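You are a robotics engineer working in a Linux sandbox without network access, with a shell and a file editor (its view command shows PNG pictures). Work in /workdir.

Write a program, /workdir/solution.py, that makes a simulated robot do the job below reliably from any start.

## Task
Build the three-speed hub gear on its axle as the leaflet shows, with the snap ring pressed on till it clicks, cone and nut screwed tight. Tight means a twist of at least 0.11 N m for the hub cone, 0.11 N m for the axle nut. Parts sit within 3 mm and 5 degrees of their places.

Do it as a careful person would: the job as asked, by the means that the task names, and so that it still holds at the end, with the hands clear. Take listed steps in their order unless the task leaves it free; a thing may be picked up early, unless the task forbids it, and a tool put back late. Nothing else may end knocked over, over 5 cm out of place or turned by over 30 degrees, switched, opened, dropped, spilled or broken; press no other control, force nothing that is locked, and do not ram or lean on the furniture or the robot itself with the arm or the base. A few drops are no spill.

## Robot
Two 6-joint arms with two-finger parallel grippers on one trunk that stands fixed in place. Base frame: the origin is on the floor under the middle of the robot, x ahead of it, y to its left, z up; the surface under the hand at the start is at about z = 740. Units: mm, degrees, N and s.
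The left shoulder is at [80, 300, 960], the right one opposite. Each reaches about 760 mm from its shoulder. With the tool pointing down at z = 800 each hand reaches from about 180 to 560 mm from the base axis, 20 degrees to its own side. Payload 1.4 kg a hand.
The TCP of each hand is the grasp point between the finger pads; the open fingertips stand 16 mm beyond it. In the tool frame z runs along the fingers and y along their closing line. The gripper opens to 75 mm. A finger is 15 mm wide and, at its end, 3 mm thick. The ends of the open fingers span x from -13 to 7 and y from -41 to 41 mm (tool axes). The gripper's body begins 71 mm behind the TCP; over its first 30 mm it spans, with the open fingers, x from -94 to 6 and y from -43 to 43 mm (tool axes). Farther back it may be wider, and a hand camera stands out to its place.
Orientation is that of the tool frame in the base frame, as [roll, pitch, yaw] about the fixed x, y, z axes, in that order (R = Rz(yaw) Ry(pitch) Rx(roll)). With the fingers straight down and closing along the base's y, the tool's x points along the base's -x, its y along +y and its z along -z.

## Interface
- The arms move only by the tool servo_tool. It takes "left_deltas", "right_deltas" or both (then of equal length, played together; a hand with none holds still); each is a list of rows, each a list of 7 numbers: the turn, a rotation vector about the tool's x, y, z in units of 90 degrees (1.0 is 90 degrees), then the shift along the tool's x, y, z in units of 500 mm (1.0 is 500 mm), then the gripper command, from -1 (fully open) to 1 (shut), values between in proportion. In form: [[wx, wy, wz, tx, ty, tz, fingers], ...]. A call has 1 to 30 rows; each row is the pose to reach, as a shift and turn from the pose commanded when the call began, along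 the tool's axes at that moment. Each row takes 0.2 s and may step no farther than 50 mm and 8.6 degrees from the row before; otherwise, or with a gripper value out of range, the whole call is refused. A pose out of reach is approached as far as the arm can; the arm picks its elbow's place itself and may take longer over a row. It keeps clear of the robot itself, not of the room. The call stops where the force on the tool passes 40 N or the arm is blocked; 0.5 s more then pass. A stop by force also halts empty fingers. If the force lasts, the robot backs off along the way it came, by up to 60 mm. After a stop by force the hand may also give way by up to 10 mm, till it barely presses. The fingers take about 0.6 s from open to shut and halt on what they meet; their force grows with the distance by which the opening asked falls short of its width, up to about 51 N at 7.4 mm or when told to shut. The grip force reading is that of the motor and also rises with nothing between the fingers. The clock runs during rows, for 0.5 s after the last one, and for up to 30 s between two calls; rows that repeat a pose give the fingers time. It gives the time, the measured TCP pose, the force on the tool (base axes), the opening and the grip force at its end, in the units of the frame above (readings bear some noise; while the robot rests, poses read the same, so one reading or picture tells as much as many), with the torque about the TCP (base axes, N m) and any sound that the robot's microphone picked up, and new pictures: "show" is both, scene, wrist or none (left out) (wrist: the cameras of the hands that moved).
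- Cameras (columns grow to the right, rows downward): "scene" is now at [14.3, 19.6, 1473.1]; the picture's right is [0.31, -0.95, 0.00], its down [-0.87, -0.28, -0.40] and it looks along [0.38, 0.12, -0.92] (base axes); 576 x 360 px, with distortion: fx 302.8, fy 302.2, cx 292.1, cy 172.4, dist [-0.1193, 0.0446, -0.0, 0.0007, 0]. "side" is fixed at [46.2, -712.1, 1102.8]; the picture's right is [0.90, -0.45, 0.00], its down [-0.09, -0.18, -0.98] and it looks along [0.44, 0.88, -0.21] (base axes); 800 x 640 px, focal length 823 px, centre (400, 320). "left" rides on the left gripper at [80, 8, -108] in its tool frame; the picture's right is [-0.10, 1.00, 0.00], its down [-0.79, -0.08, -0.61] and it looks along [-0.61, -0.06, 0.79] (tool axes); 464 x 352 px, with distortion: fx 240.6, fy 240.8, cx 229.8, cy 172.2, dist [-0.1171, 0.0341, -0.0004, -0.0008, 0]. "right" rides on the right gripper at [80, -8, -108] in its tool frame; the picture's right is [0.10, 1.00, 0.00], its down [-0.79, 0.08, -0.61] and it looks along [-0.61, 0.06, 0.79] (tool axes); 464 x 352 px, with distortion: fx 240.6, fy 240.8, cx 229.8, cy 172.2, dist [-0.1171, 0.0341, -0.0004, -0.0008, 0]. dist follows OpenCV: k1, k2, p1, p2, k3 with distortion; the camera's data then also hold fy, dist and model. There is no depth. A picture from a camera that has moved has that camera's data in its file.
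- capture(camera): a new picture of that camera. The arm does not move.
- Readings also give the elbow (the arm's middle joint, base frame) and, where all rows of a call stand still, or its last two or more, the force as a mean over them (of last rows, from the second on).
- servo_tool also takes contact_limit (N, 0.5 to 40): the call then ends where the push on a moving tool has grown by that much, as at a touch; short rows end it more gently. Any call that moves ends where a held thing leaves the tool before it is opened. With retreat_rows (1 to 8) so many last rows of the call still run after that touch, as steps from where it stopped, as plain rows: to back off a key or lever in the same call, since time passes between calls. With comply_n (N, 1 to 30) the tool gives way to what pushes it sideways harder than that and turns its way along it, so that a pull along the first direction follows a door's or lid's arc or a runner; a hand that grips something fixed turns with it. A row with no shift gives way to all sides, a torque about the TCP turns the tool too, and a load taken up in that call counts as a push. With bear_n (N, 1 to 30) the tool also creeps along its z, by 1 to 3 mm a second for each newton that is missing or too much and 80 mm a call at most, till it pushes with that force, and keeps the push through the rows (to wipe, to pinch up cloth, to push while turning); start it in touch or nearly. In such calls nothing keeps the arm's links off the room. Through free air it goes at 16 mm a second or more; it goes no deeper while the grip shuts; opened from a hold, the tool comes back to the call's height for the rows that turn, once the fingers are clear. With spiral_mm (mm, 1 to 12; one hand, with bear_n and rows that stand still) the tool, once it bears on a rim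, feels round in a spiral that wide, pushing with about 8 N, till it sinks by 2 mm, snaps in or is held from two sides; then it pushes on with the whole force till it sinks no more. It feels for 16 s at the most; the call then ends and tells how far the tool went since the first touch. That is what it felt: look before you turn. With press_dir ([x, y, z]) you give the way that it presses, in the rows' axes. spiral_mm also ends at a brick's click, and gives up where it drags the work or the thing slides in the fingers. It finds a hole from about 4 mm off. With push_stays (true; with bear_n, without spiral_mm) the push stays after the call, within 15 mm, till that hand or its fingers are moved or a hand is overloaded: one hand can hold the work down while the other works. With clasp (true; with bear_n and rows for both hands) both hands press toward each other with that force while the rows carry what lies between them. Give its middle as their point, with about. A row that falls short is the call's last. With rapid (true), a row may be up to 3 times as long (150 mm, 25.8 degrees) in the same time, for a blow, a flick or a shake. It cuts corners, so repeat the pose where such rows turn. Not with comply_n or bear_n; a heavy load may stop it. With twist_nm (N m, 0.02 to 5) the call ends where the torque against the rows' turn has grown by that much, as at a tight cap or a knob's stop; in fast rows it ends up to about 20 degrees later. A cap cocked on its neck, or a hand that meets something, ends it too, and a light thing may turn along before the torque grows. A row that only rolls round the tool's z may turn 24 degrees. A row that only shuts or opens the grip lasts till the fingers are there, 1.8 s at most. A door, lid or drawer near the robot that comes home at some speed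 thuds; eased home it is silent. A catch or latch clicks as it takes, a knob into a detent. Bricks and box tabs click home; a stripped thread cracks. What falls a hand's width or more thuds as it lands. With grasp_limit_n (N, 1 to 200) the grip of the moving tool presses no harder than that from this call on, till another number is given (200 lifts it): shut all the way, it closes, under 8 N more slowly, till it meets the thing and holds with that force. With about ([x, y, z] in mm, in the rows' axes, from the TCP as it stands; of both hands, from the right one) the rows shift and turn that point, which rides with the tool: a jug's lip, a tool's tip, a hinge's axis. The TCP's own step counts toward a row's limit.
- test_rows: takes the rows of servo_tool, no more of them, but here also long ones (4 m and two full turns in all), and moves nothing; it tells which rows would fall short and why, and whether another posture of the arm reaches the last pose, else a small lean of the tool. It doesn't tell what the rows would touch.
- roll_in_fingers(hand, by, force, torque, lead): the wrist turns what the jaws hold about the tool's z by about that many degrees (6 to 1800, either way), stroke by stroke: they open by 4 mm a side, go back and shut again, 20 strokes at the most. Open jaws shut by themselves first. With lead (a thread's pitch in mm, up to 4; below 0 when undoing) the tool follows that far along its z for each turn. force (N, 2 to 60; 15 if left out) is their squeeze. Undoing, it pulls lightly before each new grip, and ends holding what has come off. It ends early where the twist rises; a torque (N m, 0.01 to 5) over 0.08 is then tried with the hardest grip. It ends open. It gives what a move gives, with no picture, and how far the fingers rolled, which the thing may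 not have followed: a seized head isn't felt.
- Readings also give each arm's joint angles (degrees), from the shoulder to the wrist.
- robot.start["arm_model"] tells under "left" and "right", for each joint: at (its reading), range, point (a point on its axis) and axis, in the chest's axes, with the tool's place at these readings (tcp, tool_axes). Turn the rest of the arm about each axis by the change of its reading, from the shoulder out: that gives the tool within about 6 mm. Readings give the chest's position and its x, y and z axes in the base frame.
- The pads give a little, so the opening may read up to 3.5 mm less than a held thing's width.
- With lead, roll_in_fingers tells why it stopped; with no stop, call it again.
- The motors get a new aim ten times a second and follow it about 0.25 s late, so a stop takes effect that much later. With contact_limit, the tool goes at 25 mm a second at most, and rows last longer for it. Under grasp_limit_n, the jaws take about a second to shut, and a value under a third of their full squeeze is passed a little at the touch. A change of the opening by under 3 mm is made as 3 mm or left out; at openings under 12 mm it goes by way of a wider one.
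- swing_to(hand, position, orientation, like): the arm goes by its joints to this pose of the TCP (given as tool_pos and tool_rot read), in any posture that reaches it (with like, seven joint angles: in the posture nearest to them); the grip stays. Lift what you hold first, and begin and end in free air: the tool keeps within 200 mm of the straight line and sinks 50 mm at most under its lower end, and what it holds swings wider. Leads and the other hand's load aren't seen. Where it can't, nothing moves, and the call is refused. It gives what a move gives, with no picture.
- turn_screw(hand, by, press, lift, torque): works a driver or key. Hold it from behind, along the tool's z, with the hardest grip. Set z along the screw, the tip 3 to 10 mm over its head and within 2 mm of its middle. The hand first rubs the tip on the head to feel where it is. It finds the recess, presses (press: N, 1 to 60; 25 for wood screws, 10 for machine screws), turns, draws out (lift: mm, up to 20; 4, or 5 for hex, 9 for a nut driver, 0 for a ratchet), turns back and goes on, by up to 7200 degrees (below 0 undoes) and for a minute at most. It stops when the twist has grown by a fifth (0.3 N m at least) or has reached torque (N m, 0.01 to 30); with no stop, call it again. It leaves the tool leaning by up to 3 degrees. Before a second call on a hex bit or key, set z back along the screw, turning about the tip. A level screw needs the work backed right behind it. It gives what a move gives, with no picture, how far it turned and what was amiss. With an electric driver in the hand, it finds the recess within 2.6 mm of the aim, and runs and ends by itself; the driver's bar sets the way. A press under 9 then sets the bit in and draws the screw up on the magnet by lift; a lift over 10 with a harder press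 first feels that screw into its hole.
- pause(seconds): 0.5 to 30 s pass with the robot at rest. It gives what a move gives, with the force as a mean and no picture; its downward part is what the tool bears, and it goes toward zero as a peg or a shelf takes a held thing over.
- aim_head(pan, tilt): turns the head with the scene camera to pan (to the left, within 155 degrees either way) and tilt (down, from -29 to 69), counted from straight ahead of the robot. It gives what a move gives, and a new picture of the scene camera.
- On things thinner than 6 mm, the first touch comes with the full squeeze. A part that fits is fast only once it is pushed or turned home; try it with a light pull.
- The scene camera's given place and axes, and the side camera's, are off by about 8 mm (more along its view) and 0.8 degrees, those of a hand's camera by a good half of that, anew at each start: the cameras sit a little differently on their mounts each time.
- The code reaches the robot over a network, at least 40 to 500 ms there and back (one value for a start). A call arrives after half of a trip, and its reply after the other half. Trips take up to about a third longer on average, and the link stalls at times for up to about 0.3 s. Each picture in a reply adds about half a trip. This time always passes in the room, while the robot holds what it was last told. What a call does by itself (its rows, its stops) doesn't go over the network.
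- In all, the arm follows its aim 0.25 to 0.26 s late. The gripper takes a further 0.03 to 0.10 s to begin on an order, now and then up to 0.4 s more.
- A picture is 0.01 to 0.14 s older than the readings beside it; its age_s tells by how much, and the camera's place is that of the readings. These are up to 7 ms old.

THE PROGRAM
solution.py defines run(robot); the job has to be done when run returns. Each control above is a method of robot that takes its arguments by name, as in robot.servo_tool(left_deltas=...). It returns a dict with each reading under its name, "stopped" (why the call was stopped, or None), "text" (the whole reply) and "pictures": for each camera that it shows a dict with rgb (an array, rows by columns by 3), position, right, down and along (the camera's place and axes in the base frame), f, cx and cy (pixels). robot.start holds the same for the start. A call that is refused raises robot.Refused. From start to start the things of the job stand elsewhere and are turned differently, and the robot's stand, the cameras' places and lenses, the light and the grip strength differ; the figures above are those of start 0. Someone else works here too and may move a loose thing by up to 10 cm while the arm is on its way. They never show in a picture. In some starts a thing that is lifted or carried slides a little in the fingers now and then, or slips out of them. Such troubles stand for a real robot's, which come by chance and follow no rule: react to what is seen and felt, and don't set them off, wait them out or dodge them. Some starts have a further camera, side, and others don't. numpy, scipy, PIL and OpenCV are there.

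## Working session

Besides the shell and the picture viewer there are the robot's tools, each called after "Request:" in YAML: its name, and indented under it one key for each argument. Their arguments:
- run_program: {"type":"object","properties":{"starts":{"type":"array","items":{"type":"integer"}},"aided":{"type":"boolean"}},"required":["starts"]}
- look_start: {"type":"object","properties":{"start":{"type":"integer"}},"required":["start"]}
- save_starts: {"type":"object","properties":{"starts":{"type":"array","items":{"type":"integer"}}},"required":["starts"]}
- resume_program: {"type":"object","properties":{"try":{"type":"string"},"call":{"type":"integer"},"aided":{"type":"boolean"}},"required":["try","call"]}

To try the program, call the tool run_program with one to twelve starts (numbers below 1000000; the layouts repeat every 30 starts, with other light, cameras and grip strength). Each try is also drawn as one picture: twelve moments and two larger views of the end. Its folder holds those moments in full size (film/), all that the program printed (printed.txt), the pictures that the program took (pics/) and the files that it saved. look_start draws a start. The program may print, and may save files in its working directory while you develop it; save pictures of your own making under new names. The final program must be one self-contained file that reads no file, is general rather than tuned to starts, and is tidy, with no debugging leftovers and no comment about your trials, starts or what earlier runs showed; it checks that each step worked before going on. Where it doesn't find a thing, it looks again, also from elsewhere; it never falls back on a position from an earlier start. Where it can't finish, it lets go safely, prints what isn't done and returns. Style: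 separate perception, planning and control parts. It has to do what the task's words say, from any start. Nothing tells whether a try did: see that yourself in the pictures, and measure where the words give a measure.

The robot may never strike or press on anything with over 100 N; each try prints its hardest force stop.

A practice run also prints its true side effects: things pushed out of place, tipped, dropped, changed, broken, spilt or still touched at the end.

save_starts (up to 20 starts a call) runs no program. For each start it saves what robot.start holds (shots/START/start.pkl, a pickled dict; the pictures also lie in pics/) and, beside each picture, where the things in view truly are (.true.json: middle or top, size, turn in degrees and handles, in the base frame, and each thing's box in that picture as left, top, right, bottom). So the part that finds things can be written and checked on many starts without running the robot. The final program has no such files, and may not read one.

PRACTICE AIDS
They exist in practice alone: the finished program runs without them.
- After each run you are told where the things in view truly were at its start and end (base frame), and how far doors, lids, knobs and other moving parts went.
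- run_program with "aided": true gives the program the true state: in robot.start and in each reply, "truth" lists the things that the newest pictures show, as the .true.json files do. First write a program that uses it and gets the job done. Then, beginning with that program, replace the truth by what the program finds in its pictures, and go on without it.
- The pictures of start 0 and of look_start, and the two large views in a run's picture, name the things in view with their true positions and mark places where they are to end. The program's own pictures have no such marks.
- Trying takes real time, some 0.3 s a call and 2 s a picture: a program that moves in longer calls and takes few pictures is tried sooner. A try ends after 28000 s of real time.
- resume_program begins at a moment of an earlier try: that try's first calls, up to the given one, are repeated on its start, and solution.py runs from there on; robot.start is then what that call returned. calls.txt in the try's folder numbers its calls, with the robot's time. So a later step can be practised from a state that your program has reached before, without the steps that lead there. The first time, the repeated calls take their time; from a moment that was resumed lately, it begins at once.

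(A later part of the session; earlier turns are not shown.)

```bash
cd /workdir; cat src/70_handling*
```

```text
# ---------------------------------------------------------------------------
# Control: taking parts and setting them down
# ---------------------------------------------------------------------------

SWEEP = [(240, 945, -10, [(-45, 0), (-10, 0), (25, -10), (60, -25)]),
         (370, 940, -3, [(68, -25), (42, -10), (15, 25), (-12, 0), (-40, 0)]),
         (470, 930, 15, [(-25, 0), (0, -10), (20, 25), (44, -10)])]


SEARCH = [(-0.7, 0, 0), (-0.7, 0, 0), (-1, 0.5, 0), (-0.2, -0.5, 0), (-0.7, 0, 3), (-0.7, 0, -3), (0.3, 0.3, 0), (-1.7, -0.3, 0),
          (-0.7, 0, 6), (-0.7, 0, -6), (-0.7, 1, 0), (-0.7, -1, 0), (0.3, 0, 2), (-1.5, 0, -2), (-0.7, 0, 9), (-0.7, 0, -9)]
WIGGLE = (2, 4, 6, 8, 8, 6, 4, 2, 0, -2, -4, -6, -8, -8, -6, -4, -2, 0, 2, 3, 1, 0, 0)
TWIST = 0.25


def arc(start, end, step=7):
    """Bearings from one to another, easing in and out."""
    return start + wrap(end - start) * eased(math.ceil(abs(wrap(end - start)) / step) + 2)


class Hands:
    """Both arms, with what they know of the bench."""

    def __init__(self, robot):
        self.arms = [Arm(robot, "left"), Arm(robot, "right")]
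        self.arms[0].other, self.arms[1].other = self.arms[::-1]
        self.bench = self.planner = self.background = None
        self.sweeps = 0

    def sweep(self):
        """Views of the whole bench; each sweep looks from other places than the one before."""
        views, (aside, out) = [], ((0, 0), (-11, 25), (7, -25))[self.sweeps % 3]
        self.sweeps += 1
        for arm in self.arms:
            for reach, height, pitch, bearings in SWEEP:
                for inward, twisted in bearings:
                    arm.swing(arm.outlook(inward + aside, reach + out, height, pitch + out / 5, twisted))
                    views.append(arm.look())
            arm.swing(arm.rest)
        return views

    def close_ups(self):
        views = []
        for arm in self.arms:
            for tool in self.planner.close_ups(arm):
                with contextlib.suppress(Setback):
                    self.travel(arm, arm.body.joints(tool))
                    views.append(arm.look())
            self.retire(arm)
        return views

    def get_acquainted(self):
        """Finds the fixture, the tray and the parts, and learns the arms' errors on the way."""
        for arm in self.arms:
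            arm.reset(arm.rest)
        views = self.sweep()
        for arm in self.arms:
            arm.body.find_mount([view.picture for view in views if view.own.body is arm.body][::2], Arm.WIDE)
        calibration = calibrate([arm.body for arm in self.arms], [view.update() for view in views])
        self.planner = Planner(Bench(calibration), self.arms)
        self.planner.bench.find_clutter(views)
        close = self.close_ups()
        dump((views, close, calibration), "survey.pkl")
        refine(calibration, close)
        self.planner.bench = self.bench = Bench(calibration)
        self.bench.take_stock([view.update() for view in views + close])
        checkpoint("survey")

    def travel(self, arm, joints):
        if any(one.load is not None and not one.gripping for one in self.arms):
            raise Setback("the part has slipped out")
        route = self.planner.route(arm, joints)
        if route is None:
            raise Setback(f"the {arm.side} arm has no clear way")
        arm.reset(arm.aim)
        arm.swing(*route)

    def rise(self, arm, height, speed=40):
        arm.glide(self.planner.highest(arm, arm.goal, height), speed)

    def retire(self, arm):
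        """Draws an arm back, after the other one if that is in its way."""
        if np.abs(arm.aim - arm.rest).max() > 3:
            if self.planner.route(arm, arm.rest) is None:
                self.travel(arm.other, arm.other.rest)
            self.travel(arm, arm.rest)

    def close_in(self, part, way):
        """Brings the open fingers down round a part by sight, unless the way is barred or the part stands otherwise than thought."""
        arm, planned, pitch, before = way.arm, azimuth_of(way.pick), round(pitch_of(way.pick)), Part(part.kind, part.pose)
        self.retire(arm.other)
        hover, pick = (arm.body.joints(raised(way.pick, height)) for height in (HOVER, 0))
        routes = ((aside, self.planner.route(arm, hover + aside)) for aside in self.planner.vantages(arm, hover))
        aside = next((aside for aside, route in routes if route and arm.rehearse(*route, hover, pick)), None)
        if aside is None:
            arm.barred.append(pick)
            return False
        self.travel(arm, hover + aside)
        arm.grip(way.opening)
        arm.swing(hover + 0.85 * aside)
        approach = Approach(self.bench, part, arm.look())
        arm.swing(hover)
        for attempt in range(6):
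            if not approach.locate(arm.look()):
                part.doubted = True
                raise Setback(f"the {part.kind.name} is not where it was")
            azimuth = min(grasp_azimuths(part, pitch, way.anyhow), key=lambda azimuth: abs(wrap(azimuth - planned)))
            tool = shifted(grasp(part, azimuth, pitch), direction(azimuth) * way.beyond)
            keyed_otherwise = part.kind in (PLATE, SPROCKET) and not way.anyhow and abs(wrap(yaw_of(part.pose) - yaw_of(before.pose), 120)) > 12
            moved = abs(tilt_of(part.pose) - tilt_of(before.pose)) > 30 or norm(part.middle - before.middle) > 16
            if not attempt and (moved or keyed_otherwise or abs(wrap(azimuth - planned)) > 20 or not self.planner.reaches(arm, tool, 1)):
                return False
            miss = rot(-UP * azimuth) @ (apply(arm.tool, FINGERTIP[0]) - apply(tool, FINGERTIP[0]))
            note("closing in", miss)
            if (np.abs(miss) < np.array([2.2, 1.8, 5 if part.toppled else 1.1]) + 0.4 * max(0, attempt - 2)).all():
                return True
            if not attempt:
                arm.glide(raised(tool, HOVER))
                arm.settle(raised(tool, 16), 1.5)
                continue
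            if attempt > 1 and miss[2] < 2.5 and not part.toppled:
                arm.learn(0.3)
            arm.trace([raised(tool, height) for height in (10, 10, 7, 4, 2, 0.7, 0)])
        raise Setback(f"the fingers do not get round the {part.kind.name}")

    def take(self, part, way):
        """Grips a part and lifts it, unless the way has to be planned anew."""
        arm = way.arm
        try:
            if not self.close_in(part, way):
                return False
            self.grip(arm, part, arm.tool)
        except Setback:
            self.planner.tried.append(way.pick)
            raise
        (self.bench.loose if part.home is None else self.bench.on_tray).remove(part)
        part.home = part.site = None
        self.rise(arm, HOVER, 60)
        if part.lying and part.kind is PIN:
            arm.grip(0, grasp_limit_n=GRIPS[PIN].force)
        arm.learn(0.5)
        return True

    @staticmethod
    def grip(arm, part, tool):
        """Shuts the fingers, which are at the tool pose, on a part."""
        arm.grip(0, grasp_limit_n=14 if part.toppled else GRIPS[part.kind].force)
        holds = [hold_of(part, tool) @ upright((0, 0, 0), spin) for spin in (0, 90)[:1 + (part.kind is PAWL)]]
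        arm.hold = min(holds, key=lambda hold: abs(arm.opening - width_in(part.kind, hold)))
        width = width_in(part.kind, arm.hold)
        note("gripped", arm.opening, width, width_in(part.kind, holds[0]))
        widest = 2 * part.kind.radius if part.toppled and part.kind is not PAWL else width
        if not width - 3.6 < arm.opening < widest + min(2.5, 0.2 * width):
            raise Setback(f"the fingers missed the {part.kind.name}")
        arm.load = part

    def set_down(self, arm, tool):
        """Lowers the held part, at a tool pose, till it rests on the bench: aslant, so that the yielding wrist does not drag it."""
        part = arm.load
        tool = raised(tool, TABLE - apply(tool @ arm.hold, np.concatenate(part.kind.shape.hulls))[:, 2].min())
        yielding = UP + 0.9 * math.sin(math.radians(2 * pitch_of(tool))) * direction(azimuth_of(tool))
        self.retire(arm.other)
        self.travel(arm, arm.body.joints(raised(tool, HOVER)))
        arm.settle(shifted(tool, 9 * yielding), 1.5)
        for height in np.arange(4, -10, -1.0):
            arm.glide(shifted(tool, height * yielding), 15)
            note("down", height, (arm.tool @ arm.hold - arm.goal @ arm.hold)[:3, 3])
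            if (arm.tool @ arm.hold - arm.goal @ arm.hold)[:3, 3] @ yielding > (2.2 if height < -1.5 else 3.8):
                break
        part.pose = settled(part.kind, arm.tool @ arm.hold)
        self.let_go(arm)
        self.bench.loose.append(part)
        self.rise(arm, HOVER)

    def views(self, arm):
        """A view by the working hand and one by the watching hand."""
        views = [arm.look(), arm.other.look(still=True)]
        views[1].attend(self.background, [one.body for one in self.bench.built])
        return views

    def gauge(self, arm, free=(), known=True):
        """Measures the held part and the free parts of the stack; gives the hold with the hand's own error in it."""
        part, views = arm.load, self.views(arm)
        gauge = Gauge(self.bench, views, apply(arm.tool, FINGERTIP[0]), free)
        good = gauge.measure(part, arm.hold, known)
        note("gauge", part or free[-1], views, gauge.riders[part or free[-1]].score, None if good else gauge.riders[part or free[-1]].pose, "|", np.array([rider.score for rider in gauge.riders.values()]), round(gauge.fingers.score, 2), "" if part is None else (inv(gauge.tool) @ gauge.riders[part].pose)[:3, 3].round(1), *[(untwist(one.pose)[[0, 1, 2, 5]] - np.r_[self.bench.axle, 0]).round(1) for one in free if one is not free[-1] or part])
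        if not good:
            raise Setback("the parts at the axle do not look as they should")
        if part is None:
            return inv(arm.tool) @ gauge.tool
        arm.hold = inv(gauge.tool) @ part.pose
        return inv(arm.tool) @ part.pose

    def watch(self, arm, tools, heights):
        """Brings the idle arm to where it sees the axle while this one works at the tool poses."""
        points = self.bench.axle + np.outer(heights, UP)
        joints = self.planner.lookout(arm.other, tools, points)
        if arm.other.opening > 20:
            arm.other.grip(0)
        self.travel(arm.other, joints)
        self.background = arm.other.look()
        if arm.load is not None:
            self.background.blockers.append((arm.load.kind.shape, arm.tool @ arm.hold))

    def hover_over(self, arm, tool, rise, opening):
        """Brings a hand so far over a pose at the axle, or as far as it reaches; it opens before the axle comes between its fingers."""
        above = self.planner.highest(arm, tool, rise)
        self.retire(arm.other)
        self.travel(arm, arm.body.joints(shifted(raised(above, 10), direction(azimuth_of(above)) * -50)))
        arm.grip(opening)
        arm.glide(above)
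        return above

    def turn(self, arm, part, angle):
        """Turns a part on the axle, stroke by stroke."""
        grip = GRIPS[part.kind]
        arm, pitch, low, high = self.planner.stroke((arm, arm.other), part, 45, [30])
        tool = functools.partial(self.planner.on_axle, part, pitch=pitch)
        count = math.ceil(abs(angle) / (high - low))
        swept = (low + high) / 2 + angle / count * (eased(math.ceil(abs(angle) / count / 3) + 2) - 0.5)
        start = (low + high - angle / count) / 2
        note("turn", arm.side, angle, low, high, count)
        self.hover_over(arm, tool(start), AXLE_TOP + TABLE - part.pose[2, 3], wide_for(part.kind))
        for stroke in range(count):
            if stroke:
                arm.trace([tool(azimuth) for azimuth in swept[::-2]])
            arm.settle(tool(start), 1.5)
            arm.grip(0, grasp_limit_n=15)
            before = azimuth_of(arm.tool)
            note("gripped", arm.opening, grip.width)
            arm.trace([tool(azimuth) for azimuth in swept])
            self.bench.move(part, turned(part.pose, UP * wrap(azimuth_of(arm.tool) - before), part.pose[:3, 3]))
            note("turned", untwist(inv(arm.goal) @ arm.tool), yaw_of(part.pose))
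            arm.grip(wide_for(part.kind))
        self.rise(arm, AXLE_TOP + TABLE - part.pose[2, 3], 100)

    def present(self, arm, step, hold):
        """An empty site of the step that the arm can reach with this hold, turned toward it if need be."""
        for _ in range(3):
            sites, room = self.bench.sites(step), self.planner.room()
            angle = step.eccentric * min((self.planner.turn_toward(arm, site) for site in sites), key=abs)
            for site in sites:
                if self.planner.placing(arm, room, site, hold, [GAP_AT_AXLE if abs(angle) > 20 else GRAZING]) is not None:
                    return site
            if abs(angle) < 5:
                break
            self.turn(arm, sites[0].movable[0], angle - np.clip(angle / 2, -15, 15))
        raise Setback(f"the {step.kind.name} cannot be brought to its place")

    def bring(self, arm, site):
        """Carries the held part over the axle and gauges it there, under the other hand's eye; gives the hold."""
        step, place = site.step, self.planner.placing(arm, self.planner.room([arm.load]), site, arm.hold)
        if place is None:
            raise Setback(f"the {step.kind.name} is held so that it cannot be seated")
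        above = self.planner.highest(arm, place, AXLE_TOP + 12 - step.height)
        waiting = shifted(raised(above, 14), direction(azimuth_of(place)) * -35)
        self.travel(arm, arm.body.joints(waiting))
        self.watch(arm, [waiting, above, between(above, place, 0.5), place], (30, step.height, AXLE_TOP + 20))
        arm.glide(above)
        hold = self.gauge(arm, site.movable, known=False)
        note("hold", untwist(arm.hold)[:3], untwist(inv(grasp(Part(step.kind, upright(UP * 900)), 0, pitch_of(arm.tool))) @ upright(UP * 900))[:3])
        if not self.planner.seats(arm, self.planner.room(), step, site.held(yaw_of(arm.load.pose)) @ inv(arm.hold), GRAZING):
            raise Setback(f"the {step.kind.name} has shifted in the fingers")
        return hold

    def line_up(self, arm, tool, within):
        """Comes down to just above a tool pose, again and again till the readings put the hand within so much of it."""
        point = FINGERTIP[0] if arm.load is None else arm.hold[:3, 3]
        for _ in range(6):
            arm.trace([raised(tool, 7)] * 2 + [raised(tool, height) for height in (5, 3.5, 2.5)])
            miss = rot(-UP * azimuth_of(tool)) @ (apply(arm.tool, point) - apply(raised(tool, 2.5), point))
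            note("lined", miss)
            if (np.abs(miss) < (1.3 * within, within, 1.5)).all():
                return
            if norm(miss) > 8:
                raise Setback(f"the {arm.side} hand is held up")
            arm.learn(0.2 if norm(miss) < 2 else 0.4)

    def enter(self, arm, site, entry, hold):
        """Gets the held part's foot past a height at which the fit becomes tight; gives the hold."""
        part = arm.load

        def tool(height, offset=(0, 0, 0)):
            outward, across, turn = offset
            seat = site.held(yaw_of(part.pose), entry + height) @ upright((0, 0, 0), turn * bool(site.step.period))
            return shifted(seat, rot(UP * azimuth_of(arm.goal)) @ (outward, across, 0)) @ inv(hold)

        if site.step.eccentric and part.pose[2, 3] - TABLE > entry + 20:
            arm.glide(tool(part.pose[2, 3] - TABLE - entry - 3, (-5, 0, 0)))
            arm.glide(tool(9, (-5, 0, 0)))
        for attempt, offset in enumerate(SEARCH):
            if attempt or part.pose[2, 3] - TABLE > entry + 20:
                arm.glide(tool(5, offset), 30)
                hold = self.gauge(arm, site.movable)
            self.line_up(arm, tool(0, offset), 0.7)
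            arm.trace([tool(height, offset) for height in (1.5, 0.5, -0.5, -1.5, -2.5, -3.5)])
            if site.step.period and entry < AXLE_TOP and (arm.tool @ hold - tool(0) @ hold)[2, 3] > -2.7:
                arm.trace([tool(-3.5, np.add(offset, (0, 0, turn))) for turn in WIGGLE])
            reached = rot(-UP * azimuth_of(arm.goal)) @ (arm.tool @ hold - tool(0) @ hold)[:3, 3]
            note("ENTER", part.kind.name, entry, reached, arm.reply[arm.side + "_wrist_force"])
            if reached[2] < -1.2:
                try:
                    found = self.gauge(arm, site.movable)
                except Setback:
                    if reached[2] < -3:
                        return hold
                    raise
                miss = (part.pose - tool(0) @ hold)[:3, 3]
                if miss[2] < -1.5 and norm(miss[:2]) < 3:
                    return found
        raise Setback(f"the {part.kind.name} does not go in")

    def sink(self, arm, site, height, hold):
        """Lowers the held part bit by bit to a height; gives the height at which it rests."""
        start = (arm.goal @ hold)[2, 3] - TABLE
        for goal in np.linspace(start, height, math.ceil(abs(start - height) / 8) + 1)[1:]:
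            arm.glide(site.held(yaw_of(arm.load.pose), goal) @ inv(hold), 20)
            if (arm.tool @ hold)[2, 3] - TABLE > goal + 3.5:
                break
        return (arm.tool @ hold)[2, 3] - TABLE

    def lower(self, arm, site, hold):
        """Lowers the held part through its fits on to its seat."""
        part, step = arm.load, site.step
        for entry in step.entries:
            hold = self.enter(arm, site, entry, hold)
        for _ in range(3):
            height = self.sink(arm, site, step.height - 1 - step.drop / 2, hold)
            seat = site.seat(yaw_of(part.pose))
            note("SEAT", part.kind.name, (arm.tool @ hold - seat)[:3, 3], arm.reply[arm.side + "_wrist_force"])
            if height < step.height + 2:
                part.pose = seat
                return
            hold = self.enter(arm, site, max(height, step.height + 3.5), hold)
        raise Setback(f"the {part.kind.name} does not go home")

    @staticmethod
    def let_go(arm):
        arm.trim = np.zeros(6)
        arm.trace([arm.tool] * 2)
        arm.grip(max(loose_for(arm.load.kind), arm.opening + 7.5))
        arm.load = None

    def shift(self, part, site=None):
        """Moves a part to a bare spot from which it is easier to take."""
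        way = self.planner.detour(part, site)
        note("detour", part.kind.name, way.arm.side, pitch_of(way.pick), self.planner.askew(way.arm, way.pick), way.place[:3, 3], self.planner.askew(way.arm, way.place), way.opening)
        if self.take(part, way):
            self.set_down(way.arm, way.place)

    def fetch(self, step):
        """Takes a part of the step, or else moves it to where it can be taken."""
        site = self.bench.sites(step)[0]
        parts = sorted((part for part in self.bench.on_tray + self.bench.loose if part.kind is step.kind), key=lambda part: part.toppled)
        if not parts:
            raise Setback(f"the {step.kind.name} was not found")
        part, way = next(((part, way) for part in parts for way in [self.planner.way(part, site)] if way), (parts[0], None))
        if way is None:
            return self.shift(part, site)
        note("way", step.kind.name, way.arm.side, pitch_of(way.pick), self.planner.askew(way.arm, way.pick), self.planner.askew(way.arm, way.place))
        self.present(way.arm, step, hold_of(part, way.pick))
        self.take(part, way)

    def seat(self, arm, step):
        """Brings the held part to a site of the step and lets it go there."""
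        part, room = arm.load, self.planner.room([arm.load])
        site = next((site for site in self.bench.sites(step) if self.planner.placing(arm, room, site, arm.hold) is not None), None)
        if site is None:
            raise Setback(f"the {step.kind.name} is held so that it cannot be seated")
        part.site = site
        hold = self.bring(arm, site)
        checkpoint(f"over{len(self.bench.built)}_{Dev.calls}", (arm, site, hold))
        arm.heard = arm.other.heard = ""
        self.lower(arm, site, hold)
        self.let_go(arm)
        self.bench.build_in(part)
        self.rise(arm, 25)
        self.secure(arm, part)

    def put_aside(self, arm):
        """Sets the held part down on a bare spot, as nearly upright as its hold allows."""
        axis = arm.hold[:3, 2]
        pitch = np.clip(math.degrees(math.atan2(-axis[0], -axis[2])), TIPPING, TIPPED)
        note("aside", pitch, axis)
        place = next(self.planner.set_downs(arm, arm.load, arm.hold, pitch), None)
        if place is None:
            raise Setback(f"there is no room to set the {arm.load.kind.name} down")
        self.set_down(arm, place[0])

    def give_up(self, arm):
        """Opens a hand whose part has slipped out or is stuck."""
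        if arm.load is not None:
            self.bench.lose(arm.load, arm.tool @ arm.hold)
            arm.load = None
        if arm.gripping:
            arm.grip(arm.opening + 10)

    def back_out(self, arm):
        """Lifts a hand straight out of whatever it was at, with its part if it still has that."""
        at_axle = norm((apply(arm.goal, FINGERTIP[0]) - self.bench.axle)[:2]) < 70
        if arm.load is not None:
            arm.grip(0)
        if arm.load is None or not arm.gripping or at_axle and 6.5 < arm.opening < width_in(arm.load.kind, arm.hold) - 3.7:
            self.give_up(arm)
        arm.trim = np.zeros(6)
        points = apply(arm.goal, FINGERTIP if arm.load is None else np.r_[FINGERTIP, apply(arm.hold, np.concatenate(arm.load.kind.shape.hulls))])
        rise = TABLE + (AXLE_TOP + 12 if at_axle else 70) - points[:, 2].min()
        try:
            if rise > 0:
                self.rise(arm, rise)
        except Setback:
            if at_axle and not arm.fell_short:
                self.give_up(arm)
            raise

    def look_round(self):
        """Looks at the whole bench anew."""
        for arm in self.arms:
            self.retire(arm)
        views = self.sweep()
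        dump(views, f"sweep{Dev.calls}.pkl")
        with contextlib.suppress(Setback):
            self.bench.follow_tray(views)
        self.bench.take_stock(views)

    def come_to(self, part):
        """Brings an open hand to just above a part on the axle, under the other hand's eye; gives that hand's arm."""
        way = next(self.planner.safe_picks(part, pitches_for(part.kind), self.planner.room([part])), None)
        if way is None:
            raise Setback(f"no hand reaches the {part.kind.name}")
        arm, tool = way.arm, raised(way.pick, 25)
        above = self.hover_over(arm, tool, TABLE + AXLE_TOP - 5 - part.pose[2, 3], way.opening)
        self.watch(arm, [above, tool], (30, part.pose[2, 3] - TABLE, AXLE_TOP + 20))
        self.background.blockers.append(part.body)
        arm.glide(tool)
        return arm

    def revisit(self, part):
        """Looks again for a part that was left on the stack, and takes hold of it if it sticks above its seat."""
        site, step, seen = part.site, part.site.step, []
        heights = [*np.arange(step.home, step.height + 0.1, 2), *(one for one in step.entries if one < AXLE_TOP)]
        part.pose = site.seat(yaw_of(part.pose), max(heights))
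        arm = self.come_to(part)
        views = self.views(arm)
        for height in heights:
            part.pose = site.seat(yaw_of(part.pose), height)
            gauge = Gauge(self.bench, views, apply(arm.tool, FINGERTIP[0]), [part])
            gauge.measure(None, None, False)
            seen.append((gauge.riders[part].score, part.pose, inv(arm.tool) @ gauge.tool))
        score, part.pose, error = max(seen, key=lambda one: one[0])
        note("revisit", part, views, score, None, np.array([one[0] for one in seen]))
        if score < 0.4:
            self.bench.built.remove(part)
            raise Setback(f"the {part.kind.name} is not on the axle")
        if part.kind in (CONE, NUT, SNAP_RING) and part.pose[2, 3] - TABLE < step.height + 3 or part.seated:
            return self.secure(arm, part)
        tool = grasp(part, azimuth_of(arm.goal), pitch_of(arm.goal)) @ inv(error)
        self.line_up(arm, tool, 1)
        arm.trace([raised(tool, 1), tool])
        self.grip(arm, part, arm.tool @ error)
        self.bench.built.remove(part)
        self.back_out(arm)

    def press(self, arm, part):
        """Presses on the snap ring's top with both fingertips, ever harder, till it clicks."""
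        for _ in range(4):
            error = self.gauge(arm, [part])
            tool = raised(grasp(part, azimuth_of(arm.goal), pitch_of(arm.goal)), part.kind.height - GRIPS[part.kind].tip) @ inv(error)
            arm.grip(2 * SNAP_BORE + 2)
            arm.glide(raised(tool, 7))
            self.line_up(arm, tool, 1)
            for push in range(3, 31, 3):
                arm.trace([raised(tool, -1)] * 3, push)
                note("push", push, (arm.tool - tool)[:3, 3], arm.reply[arm.side + "_wrist_force"])
                if arm.clicked:
                    break
            arm.trace([raised(tool, height) for height in (0, 2, 8, 15)], (push / 2, 0, 0, 0))
            if arm.clicked:
                return
        raise Setback("the snap ring does not click")

    def wring(self, arm, part, tools):
        """Shuts the fingers on a threaded part, turns it through the tool poses and lets go; tells whether it resisted."""
        arm.grip(0, grasp_limit_n=60)
        if not -3.6 < arm.opening - GRIPS[part.kind].width < 3.2:
            raise Setback(f"the fingers missed the {part.kind.name}")
        try:
            arm.trace(tools, 3, twist_nm=TWIST)
            resisted = False
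        except Setback:
            resisted = True
        note("wrung", resisted, wrap(azimuth_of(arm.tool) - azimuth_of(tools[0])), arm.opening)
        part.pose = upright(part.pose[:3, 3], azimuth_of(arm.tool))
        arm.trace([arm.tool] * 2)
        arm.grip(wide_for(part.kind))
        return resisted

    def screw(self, part, seat):
        """Turns a part down its thread, stroke by stroke, till it is tight at the height of its seat."""
        arm, pitch, low, high = self.planner.stroke(self.planner.by_nearness(), part, 65, [120, 90, 60])
        tool = functools.partial(self.planner.on_axle, part, pitch=pitch)
        note("screw", arm.side, pitch, low, high)
        self.hover_over(arm, tool(high), 30, wide_for(part.kind))
        self.watch(arm, [tool(azimuth) for azimuth in np.linspace(low, high, 5)] + [tool((low + high) / 2)], (30, seat, AXLE_TOP + 10))
        self.background.blockers.append(part.body)
        arm.glide(tool(high), 30)
        resisted = 0
        for stroke in range(round(4500 / (high - low))):
            start = high - (high + 3 - yaw_of(part.pose)) % 60 + 3 if part.kind is NUT else high
            arm.trace([raised(tool(azimuth), 1) for azimuth in arc(azimuth_of(arm.goal), start)] + [tool(start)] * 2)
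            if stroke % 4 == 0 or resisted == 2:
                self.gauge(arm, [part])
            if resisted == 2 and part.pose[2, 3] - TABLE < seat + 1.5:
                return arm
            resisted = min(2, resisted + 1) * self.wring(arm, part, [tool(azimuth) for azimuth in arc(start, low, 3 if resisted else 7)])
        raise Setback(f"the {part.kind.name} does not screw down")

    def secure(self, arm, part):
        """Presses or screws home the part that was just let go, if it needs that, and makes sure that it sits right."""
        step = part.site.step
        if part.kind in (CONE, NUT):
            arm = self.screw(part, step.home)
        else:
            if part.kind is SNAP_RING and not any(one.clicked for one in self.arms):
                self.press(arm, part)
            part.pose = part.site.seat(yaw_of(part.pose), step.home)
            self.gauge(arm, [*part.carriers[::-1], part])
            if not part.seated:
                raise Setback(f"the {part.kind.name} does not sit right")
        part.secured = True
        self.bench.true_up()
        self.rise(arm, max(0, AXLE_TOP - 5 - step.height) + 25 * (part.kind in (CONE, NUT)), 100)
        checkpoint(f"built{len(self.bench.built) - 1}")
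```

```bash
cd /workdir; cat src/80_job*; cat src/36_leaflet*; cat dev/t30.py; ls runs/068_start200 | grep -v '^[ng][0-9]' | head -50; rm -rf runs/*/pics; df -h . | tail -1
```

```text
# ---------------------------------------------------------------------------
# Control: the job
# ---------------------------------------------------------------------------

TROUBLES = Setback, ArithmeticError, LookupError, ValueError


class Job:
    """Works through the leaflet, and gets over setbacks on the way."""

    def __init__(self, hands):
        self.hands = hands
        self.failures = self.shifts = 0

    @property
    def holder(self):
        return next((arm for arm in self.hands.arms if arm.load is not None), None)

    def done(self, step):
        bench = self.hands.bench
        return bench is not None and sum(part.secured for part in bench.built if part.kind is step.kind) == PARTS_LIST[step.kind]

    def advance(self, step):
        """Does the next thing that the step needs."""
        hands, newest = self.hands, self.hands.bench.built[-1]
        if self.holder and self.holder.load.kind is not step.kind:
            hands.put_aside(self.holder)
        elif self.holder:
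            hands.seat(self.holder, step)
        elif newest.kind is step.kind and not newest.secured:
            hands.revisit(newest)
        elif step is LEAFLET[0] and hands.bench.missing and hands.sweeps < 3:
            hands.look_round()
        elif step is LEAFLET[0] and self.shifts < 4 and (part := hands.planner.endangered()):
            self.shifts += 1
            hands.shift(part)
        else:
            hands.fetch(step)

    def recover(self):
        """Frees the hands; sets down a part that keeps failing, and looks for those that are missing."""
        for arm in sorted(self.hands.arms, key=lambda arm: arm.load is None):
            self.hands.back_out(arm)
        if self.holder:
            if self.failures % 2 == 0:
                self.hands.put_aside(self.holder)
        elif self.hands.bench.missing or self.failures % 3 == 0:
            self.hands.look_round()

    def carry_out(self, step):
        upset, fitted = False, -1
        for _ in range(90):
            if self.done(step):
                return
            if fitted < (secured := sum(part.secured for part in self.hands.bench.built)):
                fitted, self.failures = secured, 0
            try:
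                if upset:
                    self.recover()
                    checkpoint(f"recovered{Dev.calls}")
                upset = False
                self.advance(step)
            except TROUBLES as setback:
                note("SETBACK", setback)
                checkpoint(f"setback{Dev.calls}")
                upset, self.failures = True, self.failures + 1
                if self.failures > 11:
                    break
        raise Setback(f"the {step.kind.name} could not be fitted")

    def begin(self):
        for _ in range(3):
            try:
                return self.hands.get_acquainted()
            except TROUBLES as setback:
                note("SETBACK", setback)
        raise Setback("the fixture or the tray was not found")

    def clear_away(self):
        """Sets down what a hand still holds, and draws both hands back."""
        for _ in range(4 * (self.hands.bench is not None)):
            with contextlib.suppress(*TROUBLES):
                for arm in self.hands.arms:
                    self.hands.back_out(arm)
                if self.holder:
                    self.hands.put_aside(self.holder)
                for arm in self.hands.arms:
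                    self.hands.retire(arm)
                return


def run(robot):
    job = Job(Hands(robot))
    try:
        job.begin()
        for step in LEAFLET:
            job.carry_out(step)
    except Setback as setback:
        print(f"Stopped: {setback}.")
    job.clear_away()
    left = [step.kind.name for step in LEAFLET if not job.done(step)]
    print(f"Not fitted: {', '.join(left)}." if left else "The hub gear is built.")
# ---------------------------------------------------------------------------
# The leaflet
# ---------------------------------------------------------------------------

AXLE_TOP, PAWL_LEAN = 146.7, 7.5


class Step(collections.namedtuple("Step", "kind carrier height entries offsets period drop", defaults=([(0, 0)], 0, 0))):
    """A part, the part that locates it, its foot's height when it is let go, the heights at which it enters a fit,
    its places on the locating part, the turns by which it fits there (0 if any), and how much deeper it ends."""

    @property
    def eccentric(self):
        return self.kind in (PIN, PINION, PAWL)

    @property
    def home(self):
        return self.height - self.drop


LEAFLET = [Step(CAGE, AXLE, 41.4, (AXLE_TOP, 69.6)),
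           Step(PIN, CAGE, 49.6, (59.4,), PIN_HOLES),
           Step(PINION, PIN, 59.4, (77.6,)),
           Step(PLATE, CAGE, 69.4, (AXLE_TOP, 77.6), period=120),
           Step(CLUTCH, AXLE, 74.4, (AXLE_TOP,)),
           Step(GEAR_RING, CAGE, 47.4, (77.6, 69.4)),
           Step(SPRING, AXLE, 93.4, (AXLE_TOP,)),
           Step(PAWL, GEAR_RING, 83.6, (87.4,), PAWL_SLOTS, 180, 2.2),
           Step(BALL_RING, GEAR_RING, 82, (95.4,)),
           Step(DRIVER, BALL_RING, 91.8, (AXLE_TOP, 102)),
           Step(SPROCKET, DRIVER, 105.8, (117.8,), period=120),
           Step(SNAP_RING, DRIVER, 112.3, (119.5,), drop=1.3),
           Step(RACE, DRIVER, 121.5, (AXLE_TOP,), drop=5),
           Step(CONE, AXLE, 126.5, (AXLE_TOP,), drop=4),
           Step(NUT, AXLE, 142.3, (AXLE_TOP,), drop=6)]


class Site(collections.namedtuple("Site", "step carrier offset")):
    """One place of a step."""

    def seat(self, yaw=0.0, height=None):
        """The part's pose there, turned as near to yaw as it fits, or the same at another height."""
        if self.step.period:
            yaw += wrap(yaw_of(self.carrier.pose) - yaw, self.step.period)
        top = apply(self.carrier.pose, (*self.offset, self.carrier.kind.height))
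        return upright((*top[:2], TABLE + (self.step.height if height is None else height)), yaw)

    def held(self, yaw=0.0, height=None):
        """The same while a hand holds the part: a pawl leans outward, so that the inner finger clears the axle."""
        seat, lean = self.seat(yaw, height), PAWL_LEAN * (self.step.kind is PAWL)
        return turned(seat, lean * direction(heading(self.carrier.pose[:3, :2] @ self.offset) + 90), seat[:3, 3])

    @property
    def movable(self):
        """The parts that locate the place and may have shifted on the axle, outermost first."""
        return [part for part in (self.carrier, *self.carrier.carriers) if part.kind is not AXLE][::-1]


from dv import *
for d in ('067_start18','067_start49'):
    _,h=undump(f'../runs/{d}/cp_built4.pkl');Dev.hands=h;P=h.planner;b=h.bench
    step=[s for s in LEAFLET if s.kind is PAWL][0]
    site=b.sites(step)[0];parts=[p for p in b.loose if p.kind is PAWL]
    part,way=next((p,w) for p in parts for w in [P.way(p,site)] if w);arm=way.arm;hold=hold_of(part,way.pick)
    print(d,b.axle.round(),arm.side,pitch_of(way.pick),[round(P.turn_toward(arm,s)) for s in b.sites(step)],[p.middle.round() for p in parts])
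    car=site.carrier;p0=car.pose.copy();best=min((P.turn_toward(arm,s) for s in b.sites(step)),key=abs)
    for res in(-25,-20,-15,-10,-5,0,5,10,15,20,25):
        car.pose=turned(p0,UP*(best-res),b.axle);room=P.room()
        s=min(b.sites(step),key=lambda s:abs(P.turn_toward(arm,s)))
        L=P.placings(arm,s,hold)
        print(res,[(round(P.askew(arm,t)),round(P.leeway(arm,room,t,loose_for(PAWL),38.8),1),round(room.clearance(t,13),1),round(room.wrist_clearance(arm,arm.body.joints(t)))) for _,t in L])
calls.txt
cp_built1.pkl
cp_built10.pkl
cp_built11.pkl
cp_built12.pkl
cp_built2.pkl
cp_built3.pkl
cp_built4.pkl
cp_built5.pkl
cp_built6.pkl
cp_built7.pkl
cp_built8.pkl
cp_built9.pkl
cp_over10_755.pkl
cp_over11_816.pkl
cp_over12_886.pkl
cp_over12_924.pkl
cp_over1_181.pkl
cp_over2_245.pkl
cp_over3_320.pkl
cp_over4_394.pkl
cp_over5_447.pkl
cp_over6_522.pkl
cp_over7_594.pkl
cp_over8_647.pkl
cp_over9_702.pkl
cp_recovered2385.pkl
cp_recovered914.pkl
cp_setback2301.pkl
cp_setback912.pkl
cp_survey.pkl
film
film.png
log.txt
moves.txt
pics
printed.txt
solution.py
survey.pkl
sweep2385.pkl
/dev/vda        252G   42G   40G  51% /
```

```bash
cd /workdir; for r in 200 195 188 205 206; do echo == $r; grep -n -E "detour|SETBACK|way |checkpoint|built|turn " runs/068_start$r/log.txt | cut -c1-150 | awk '/pawl|SETBACK|built1[0-3]/' | head -12; done; du -sh runs/* | sort -h | tail -5; du -sh runs
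```

```text
== 200
262:checkpoint built10 call 784 t 1042
279:checkpoint built11 call 835 t 1095
280:   c835 way pawl right 47.0 61.6 -4.9
285:   c856 way pawl right 44.0 50.8 -3.2
309:   c912 SETBACK the parts at the axle do not look as they should
329:checkpoint built12 call 958 t 1354
330:   c958 detour pawl left 20.0 8.9 [505.5 248.3 764.7] 0.0 27
346:   c994 detour pawl left 20.0 -0.1 [505.5 248.3 764.7] 0.0 27
363:   c1030 detour pawl left 20.0 0.1 [505.5 248.3 764.7] 0.0 27
379:   c1063 detour pawl left 20.0 0.2 [505.5 248.3 764.7] 0.0 27
400:   c1106 detour pawl left 20.0 0.0 [505.5 248.3 764.7] 0.0 27
415:   c1140 detour pawl left 20.0 0.5 [505.5 248.3 764.7] 0.0 27
== 195
258:checkpoint built10 call 777 t 1022
275:checkpoint built11 call 827 t 1083
276:   c827 detour pawl right 30.0 7.4 [392.8  76.4 764.3] 0.0 27
292:   c866 detour pawl right 38.0 34.5 [447.6 186.4 763.5] 0.0 27
308:   c902 detour pawl left 20.0 -7.9 [393.9  81.4 764.7] 0.0 27
327:   c942 detour pawl left 20.0 67.3 [449.6 192.7 764.7] 0.0 27
343:   c975 detour pawl left 20.0 -0.0 [393.9  81.4 764.7] 0.0 27
359:   c1009 detour pawl left 20.0 -0.1 [449.6 192.7 764.7] 0.0 27
375:   c1044 detour pawl left 20.0 0.2 [393.9  81.4 764.7] 0.0 27
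393:   c1080 detour pawl left 20.0 -0.2 [449.6 192.7 764.7] 0.0 27
409:   c1113 detour pawl left 20.0 0.3 [393.9  81.4 764.7] 0.0 27
425:   c1146 detour pawl left 20.0 0.2 [449.6 192.7 764.7] 0.0 27
== 188
253:   c733 SETBACK the right hand is held up
276:checkpoint built10 call 777 t 958
293:checkpoint built11 call 828 t 1009
294:   c828 detour pawl right -30.0 -11.4 [ 427.3 -218.3  764.3] 58.7 21
312:   c865 way pawl right 38.0 60.9 -5.1
331:checkpoint built12 call 917 t 1118
332:   c917 detour pawl right -30.0 40.0 [ 478.9 -195.4  764.3] 89.4 27
351:   c957 detour pawl right 20.0 -90.7 [ 477.6 -200.6  764.7] 0.0 27
367:   c992 detour pawl right 20.0 0.1 [ 477.6 -200.6  764.7] 0.0 27
386:   c1029 detour pawl right 20.0 -0.2 [ 477.6 -200.6  764.7] 0.0 27
403:   c1064 detour pawl right 20.0 0.2 [ 477.6 -200.6  764.7] 0.0 27
420:   c1099 detour pawl right 20.0 0.1 [ 477.6 -200.6  764.7] 0.0 27
== 205
246:checkpoint built10 call 750 t 941
263:checkpoint built11 call 800 t 990
264:   c800 way pawl right 44.0 67.6 -2.3
269:   c821 way pawl right 41.0 58.1 -5.7
291:checkpoint built12 call 879 t 1102
292:   c879 detour pawl right 20.0 -0.4 [366.3  22.2 764.7] 0.0 27
307:   c915 detour pawl left 20.0 88.2 [366.1  25.7 764.7] 0.0 27
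326:   c953 detour pawl left 20.0 -0.0 [366.1  25.7 764.7] 0.0 27
343:   c989 detour pawl left 20.0 0.4 [366.1  25.7 764.7] 0.0 27
361:   c1025 detour pawl left 20.0 -0.2 [366.1  25.7 764.7] 0.0 27
378:   c1061 detour pawl left 20.0 -0.0 [366.1  25.7 764.7] 0.0 27
400:   c1101 detour pawl left 20.0 0.0 [366.1  25.7 764.7] 0.0 27
== 206
30:   c177 detour pawl right 0.0 7.6 [ 366.8 -222.7  756.6] 89.0 21
39:   c200 SETBACK the right arm stopped: stopped in row 4 (right hand): the held thing left the tool; the commanded pose is now the measured one
43:   c284 detour pawl right 0.0 2.5 [ 366.8 -222.7  756.6] 89.0 21
177:   c642 SETBACK the planet pinion is not where it was
296:checkpoint built10 call 1020 t 1353
314:checkpoint built11 call 1072 t 1424
315:   c1072 detour pawl right 20.0 -89.6 [450.   -5.5 764.7] 0.0 27
333:   c1113 way pawl right 44.0 -0.2 -3.0
361:checkpoint built12 call 1187 t 1619
362:   c1187 detour pawl right -34.0 88.7 [443.4 126.4 756.7] -0.0 27
372:   c1210 SETBACK the right arm stopped: stopped in row 12 (right hand): the held thing left the tool; the commanded pose is now the measured one
376:   c1293 detour pawl right 42.0 -24.9 [ 357.1 -230.5  755.8] 0.0 21
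1.4G	runs/068_start205
1.5G	runs/061_start118
1.5G	runs/068_start195
1.5G	runs/068_start200
1.7G	runs/061_start116
39G	runs
```

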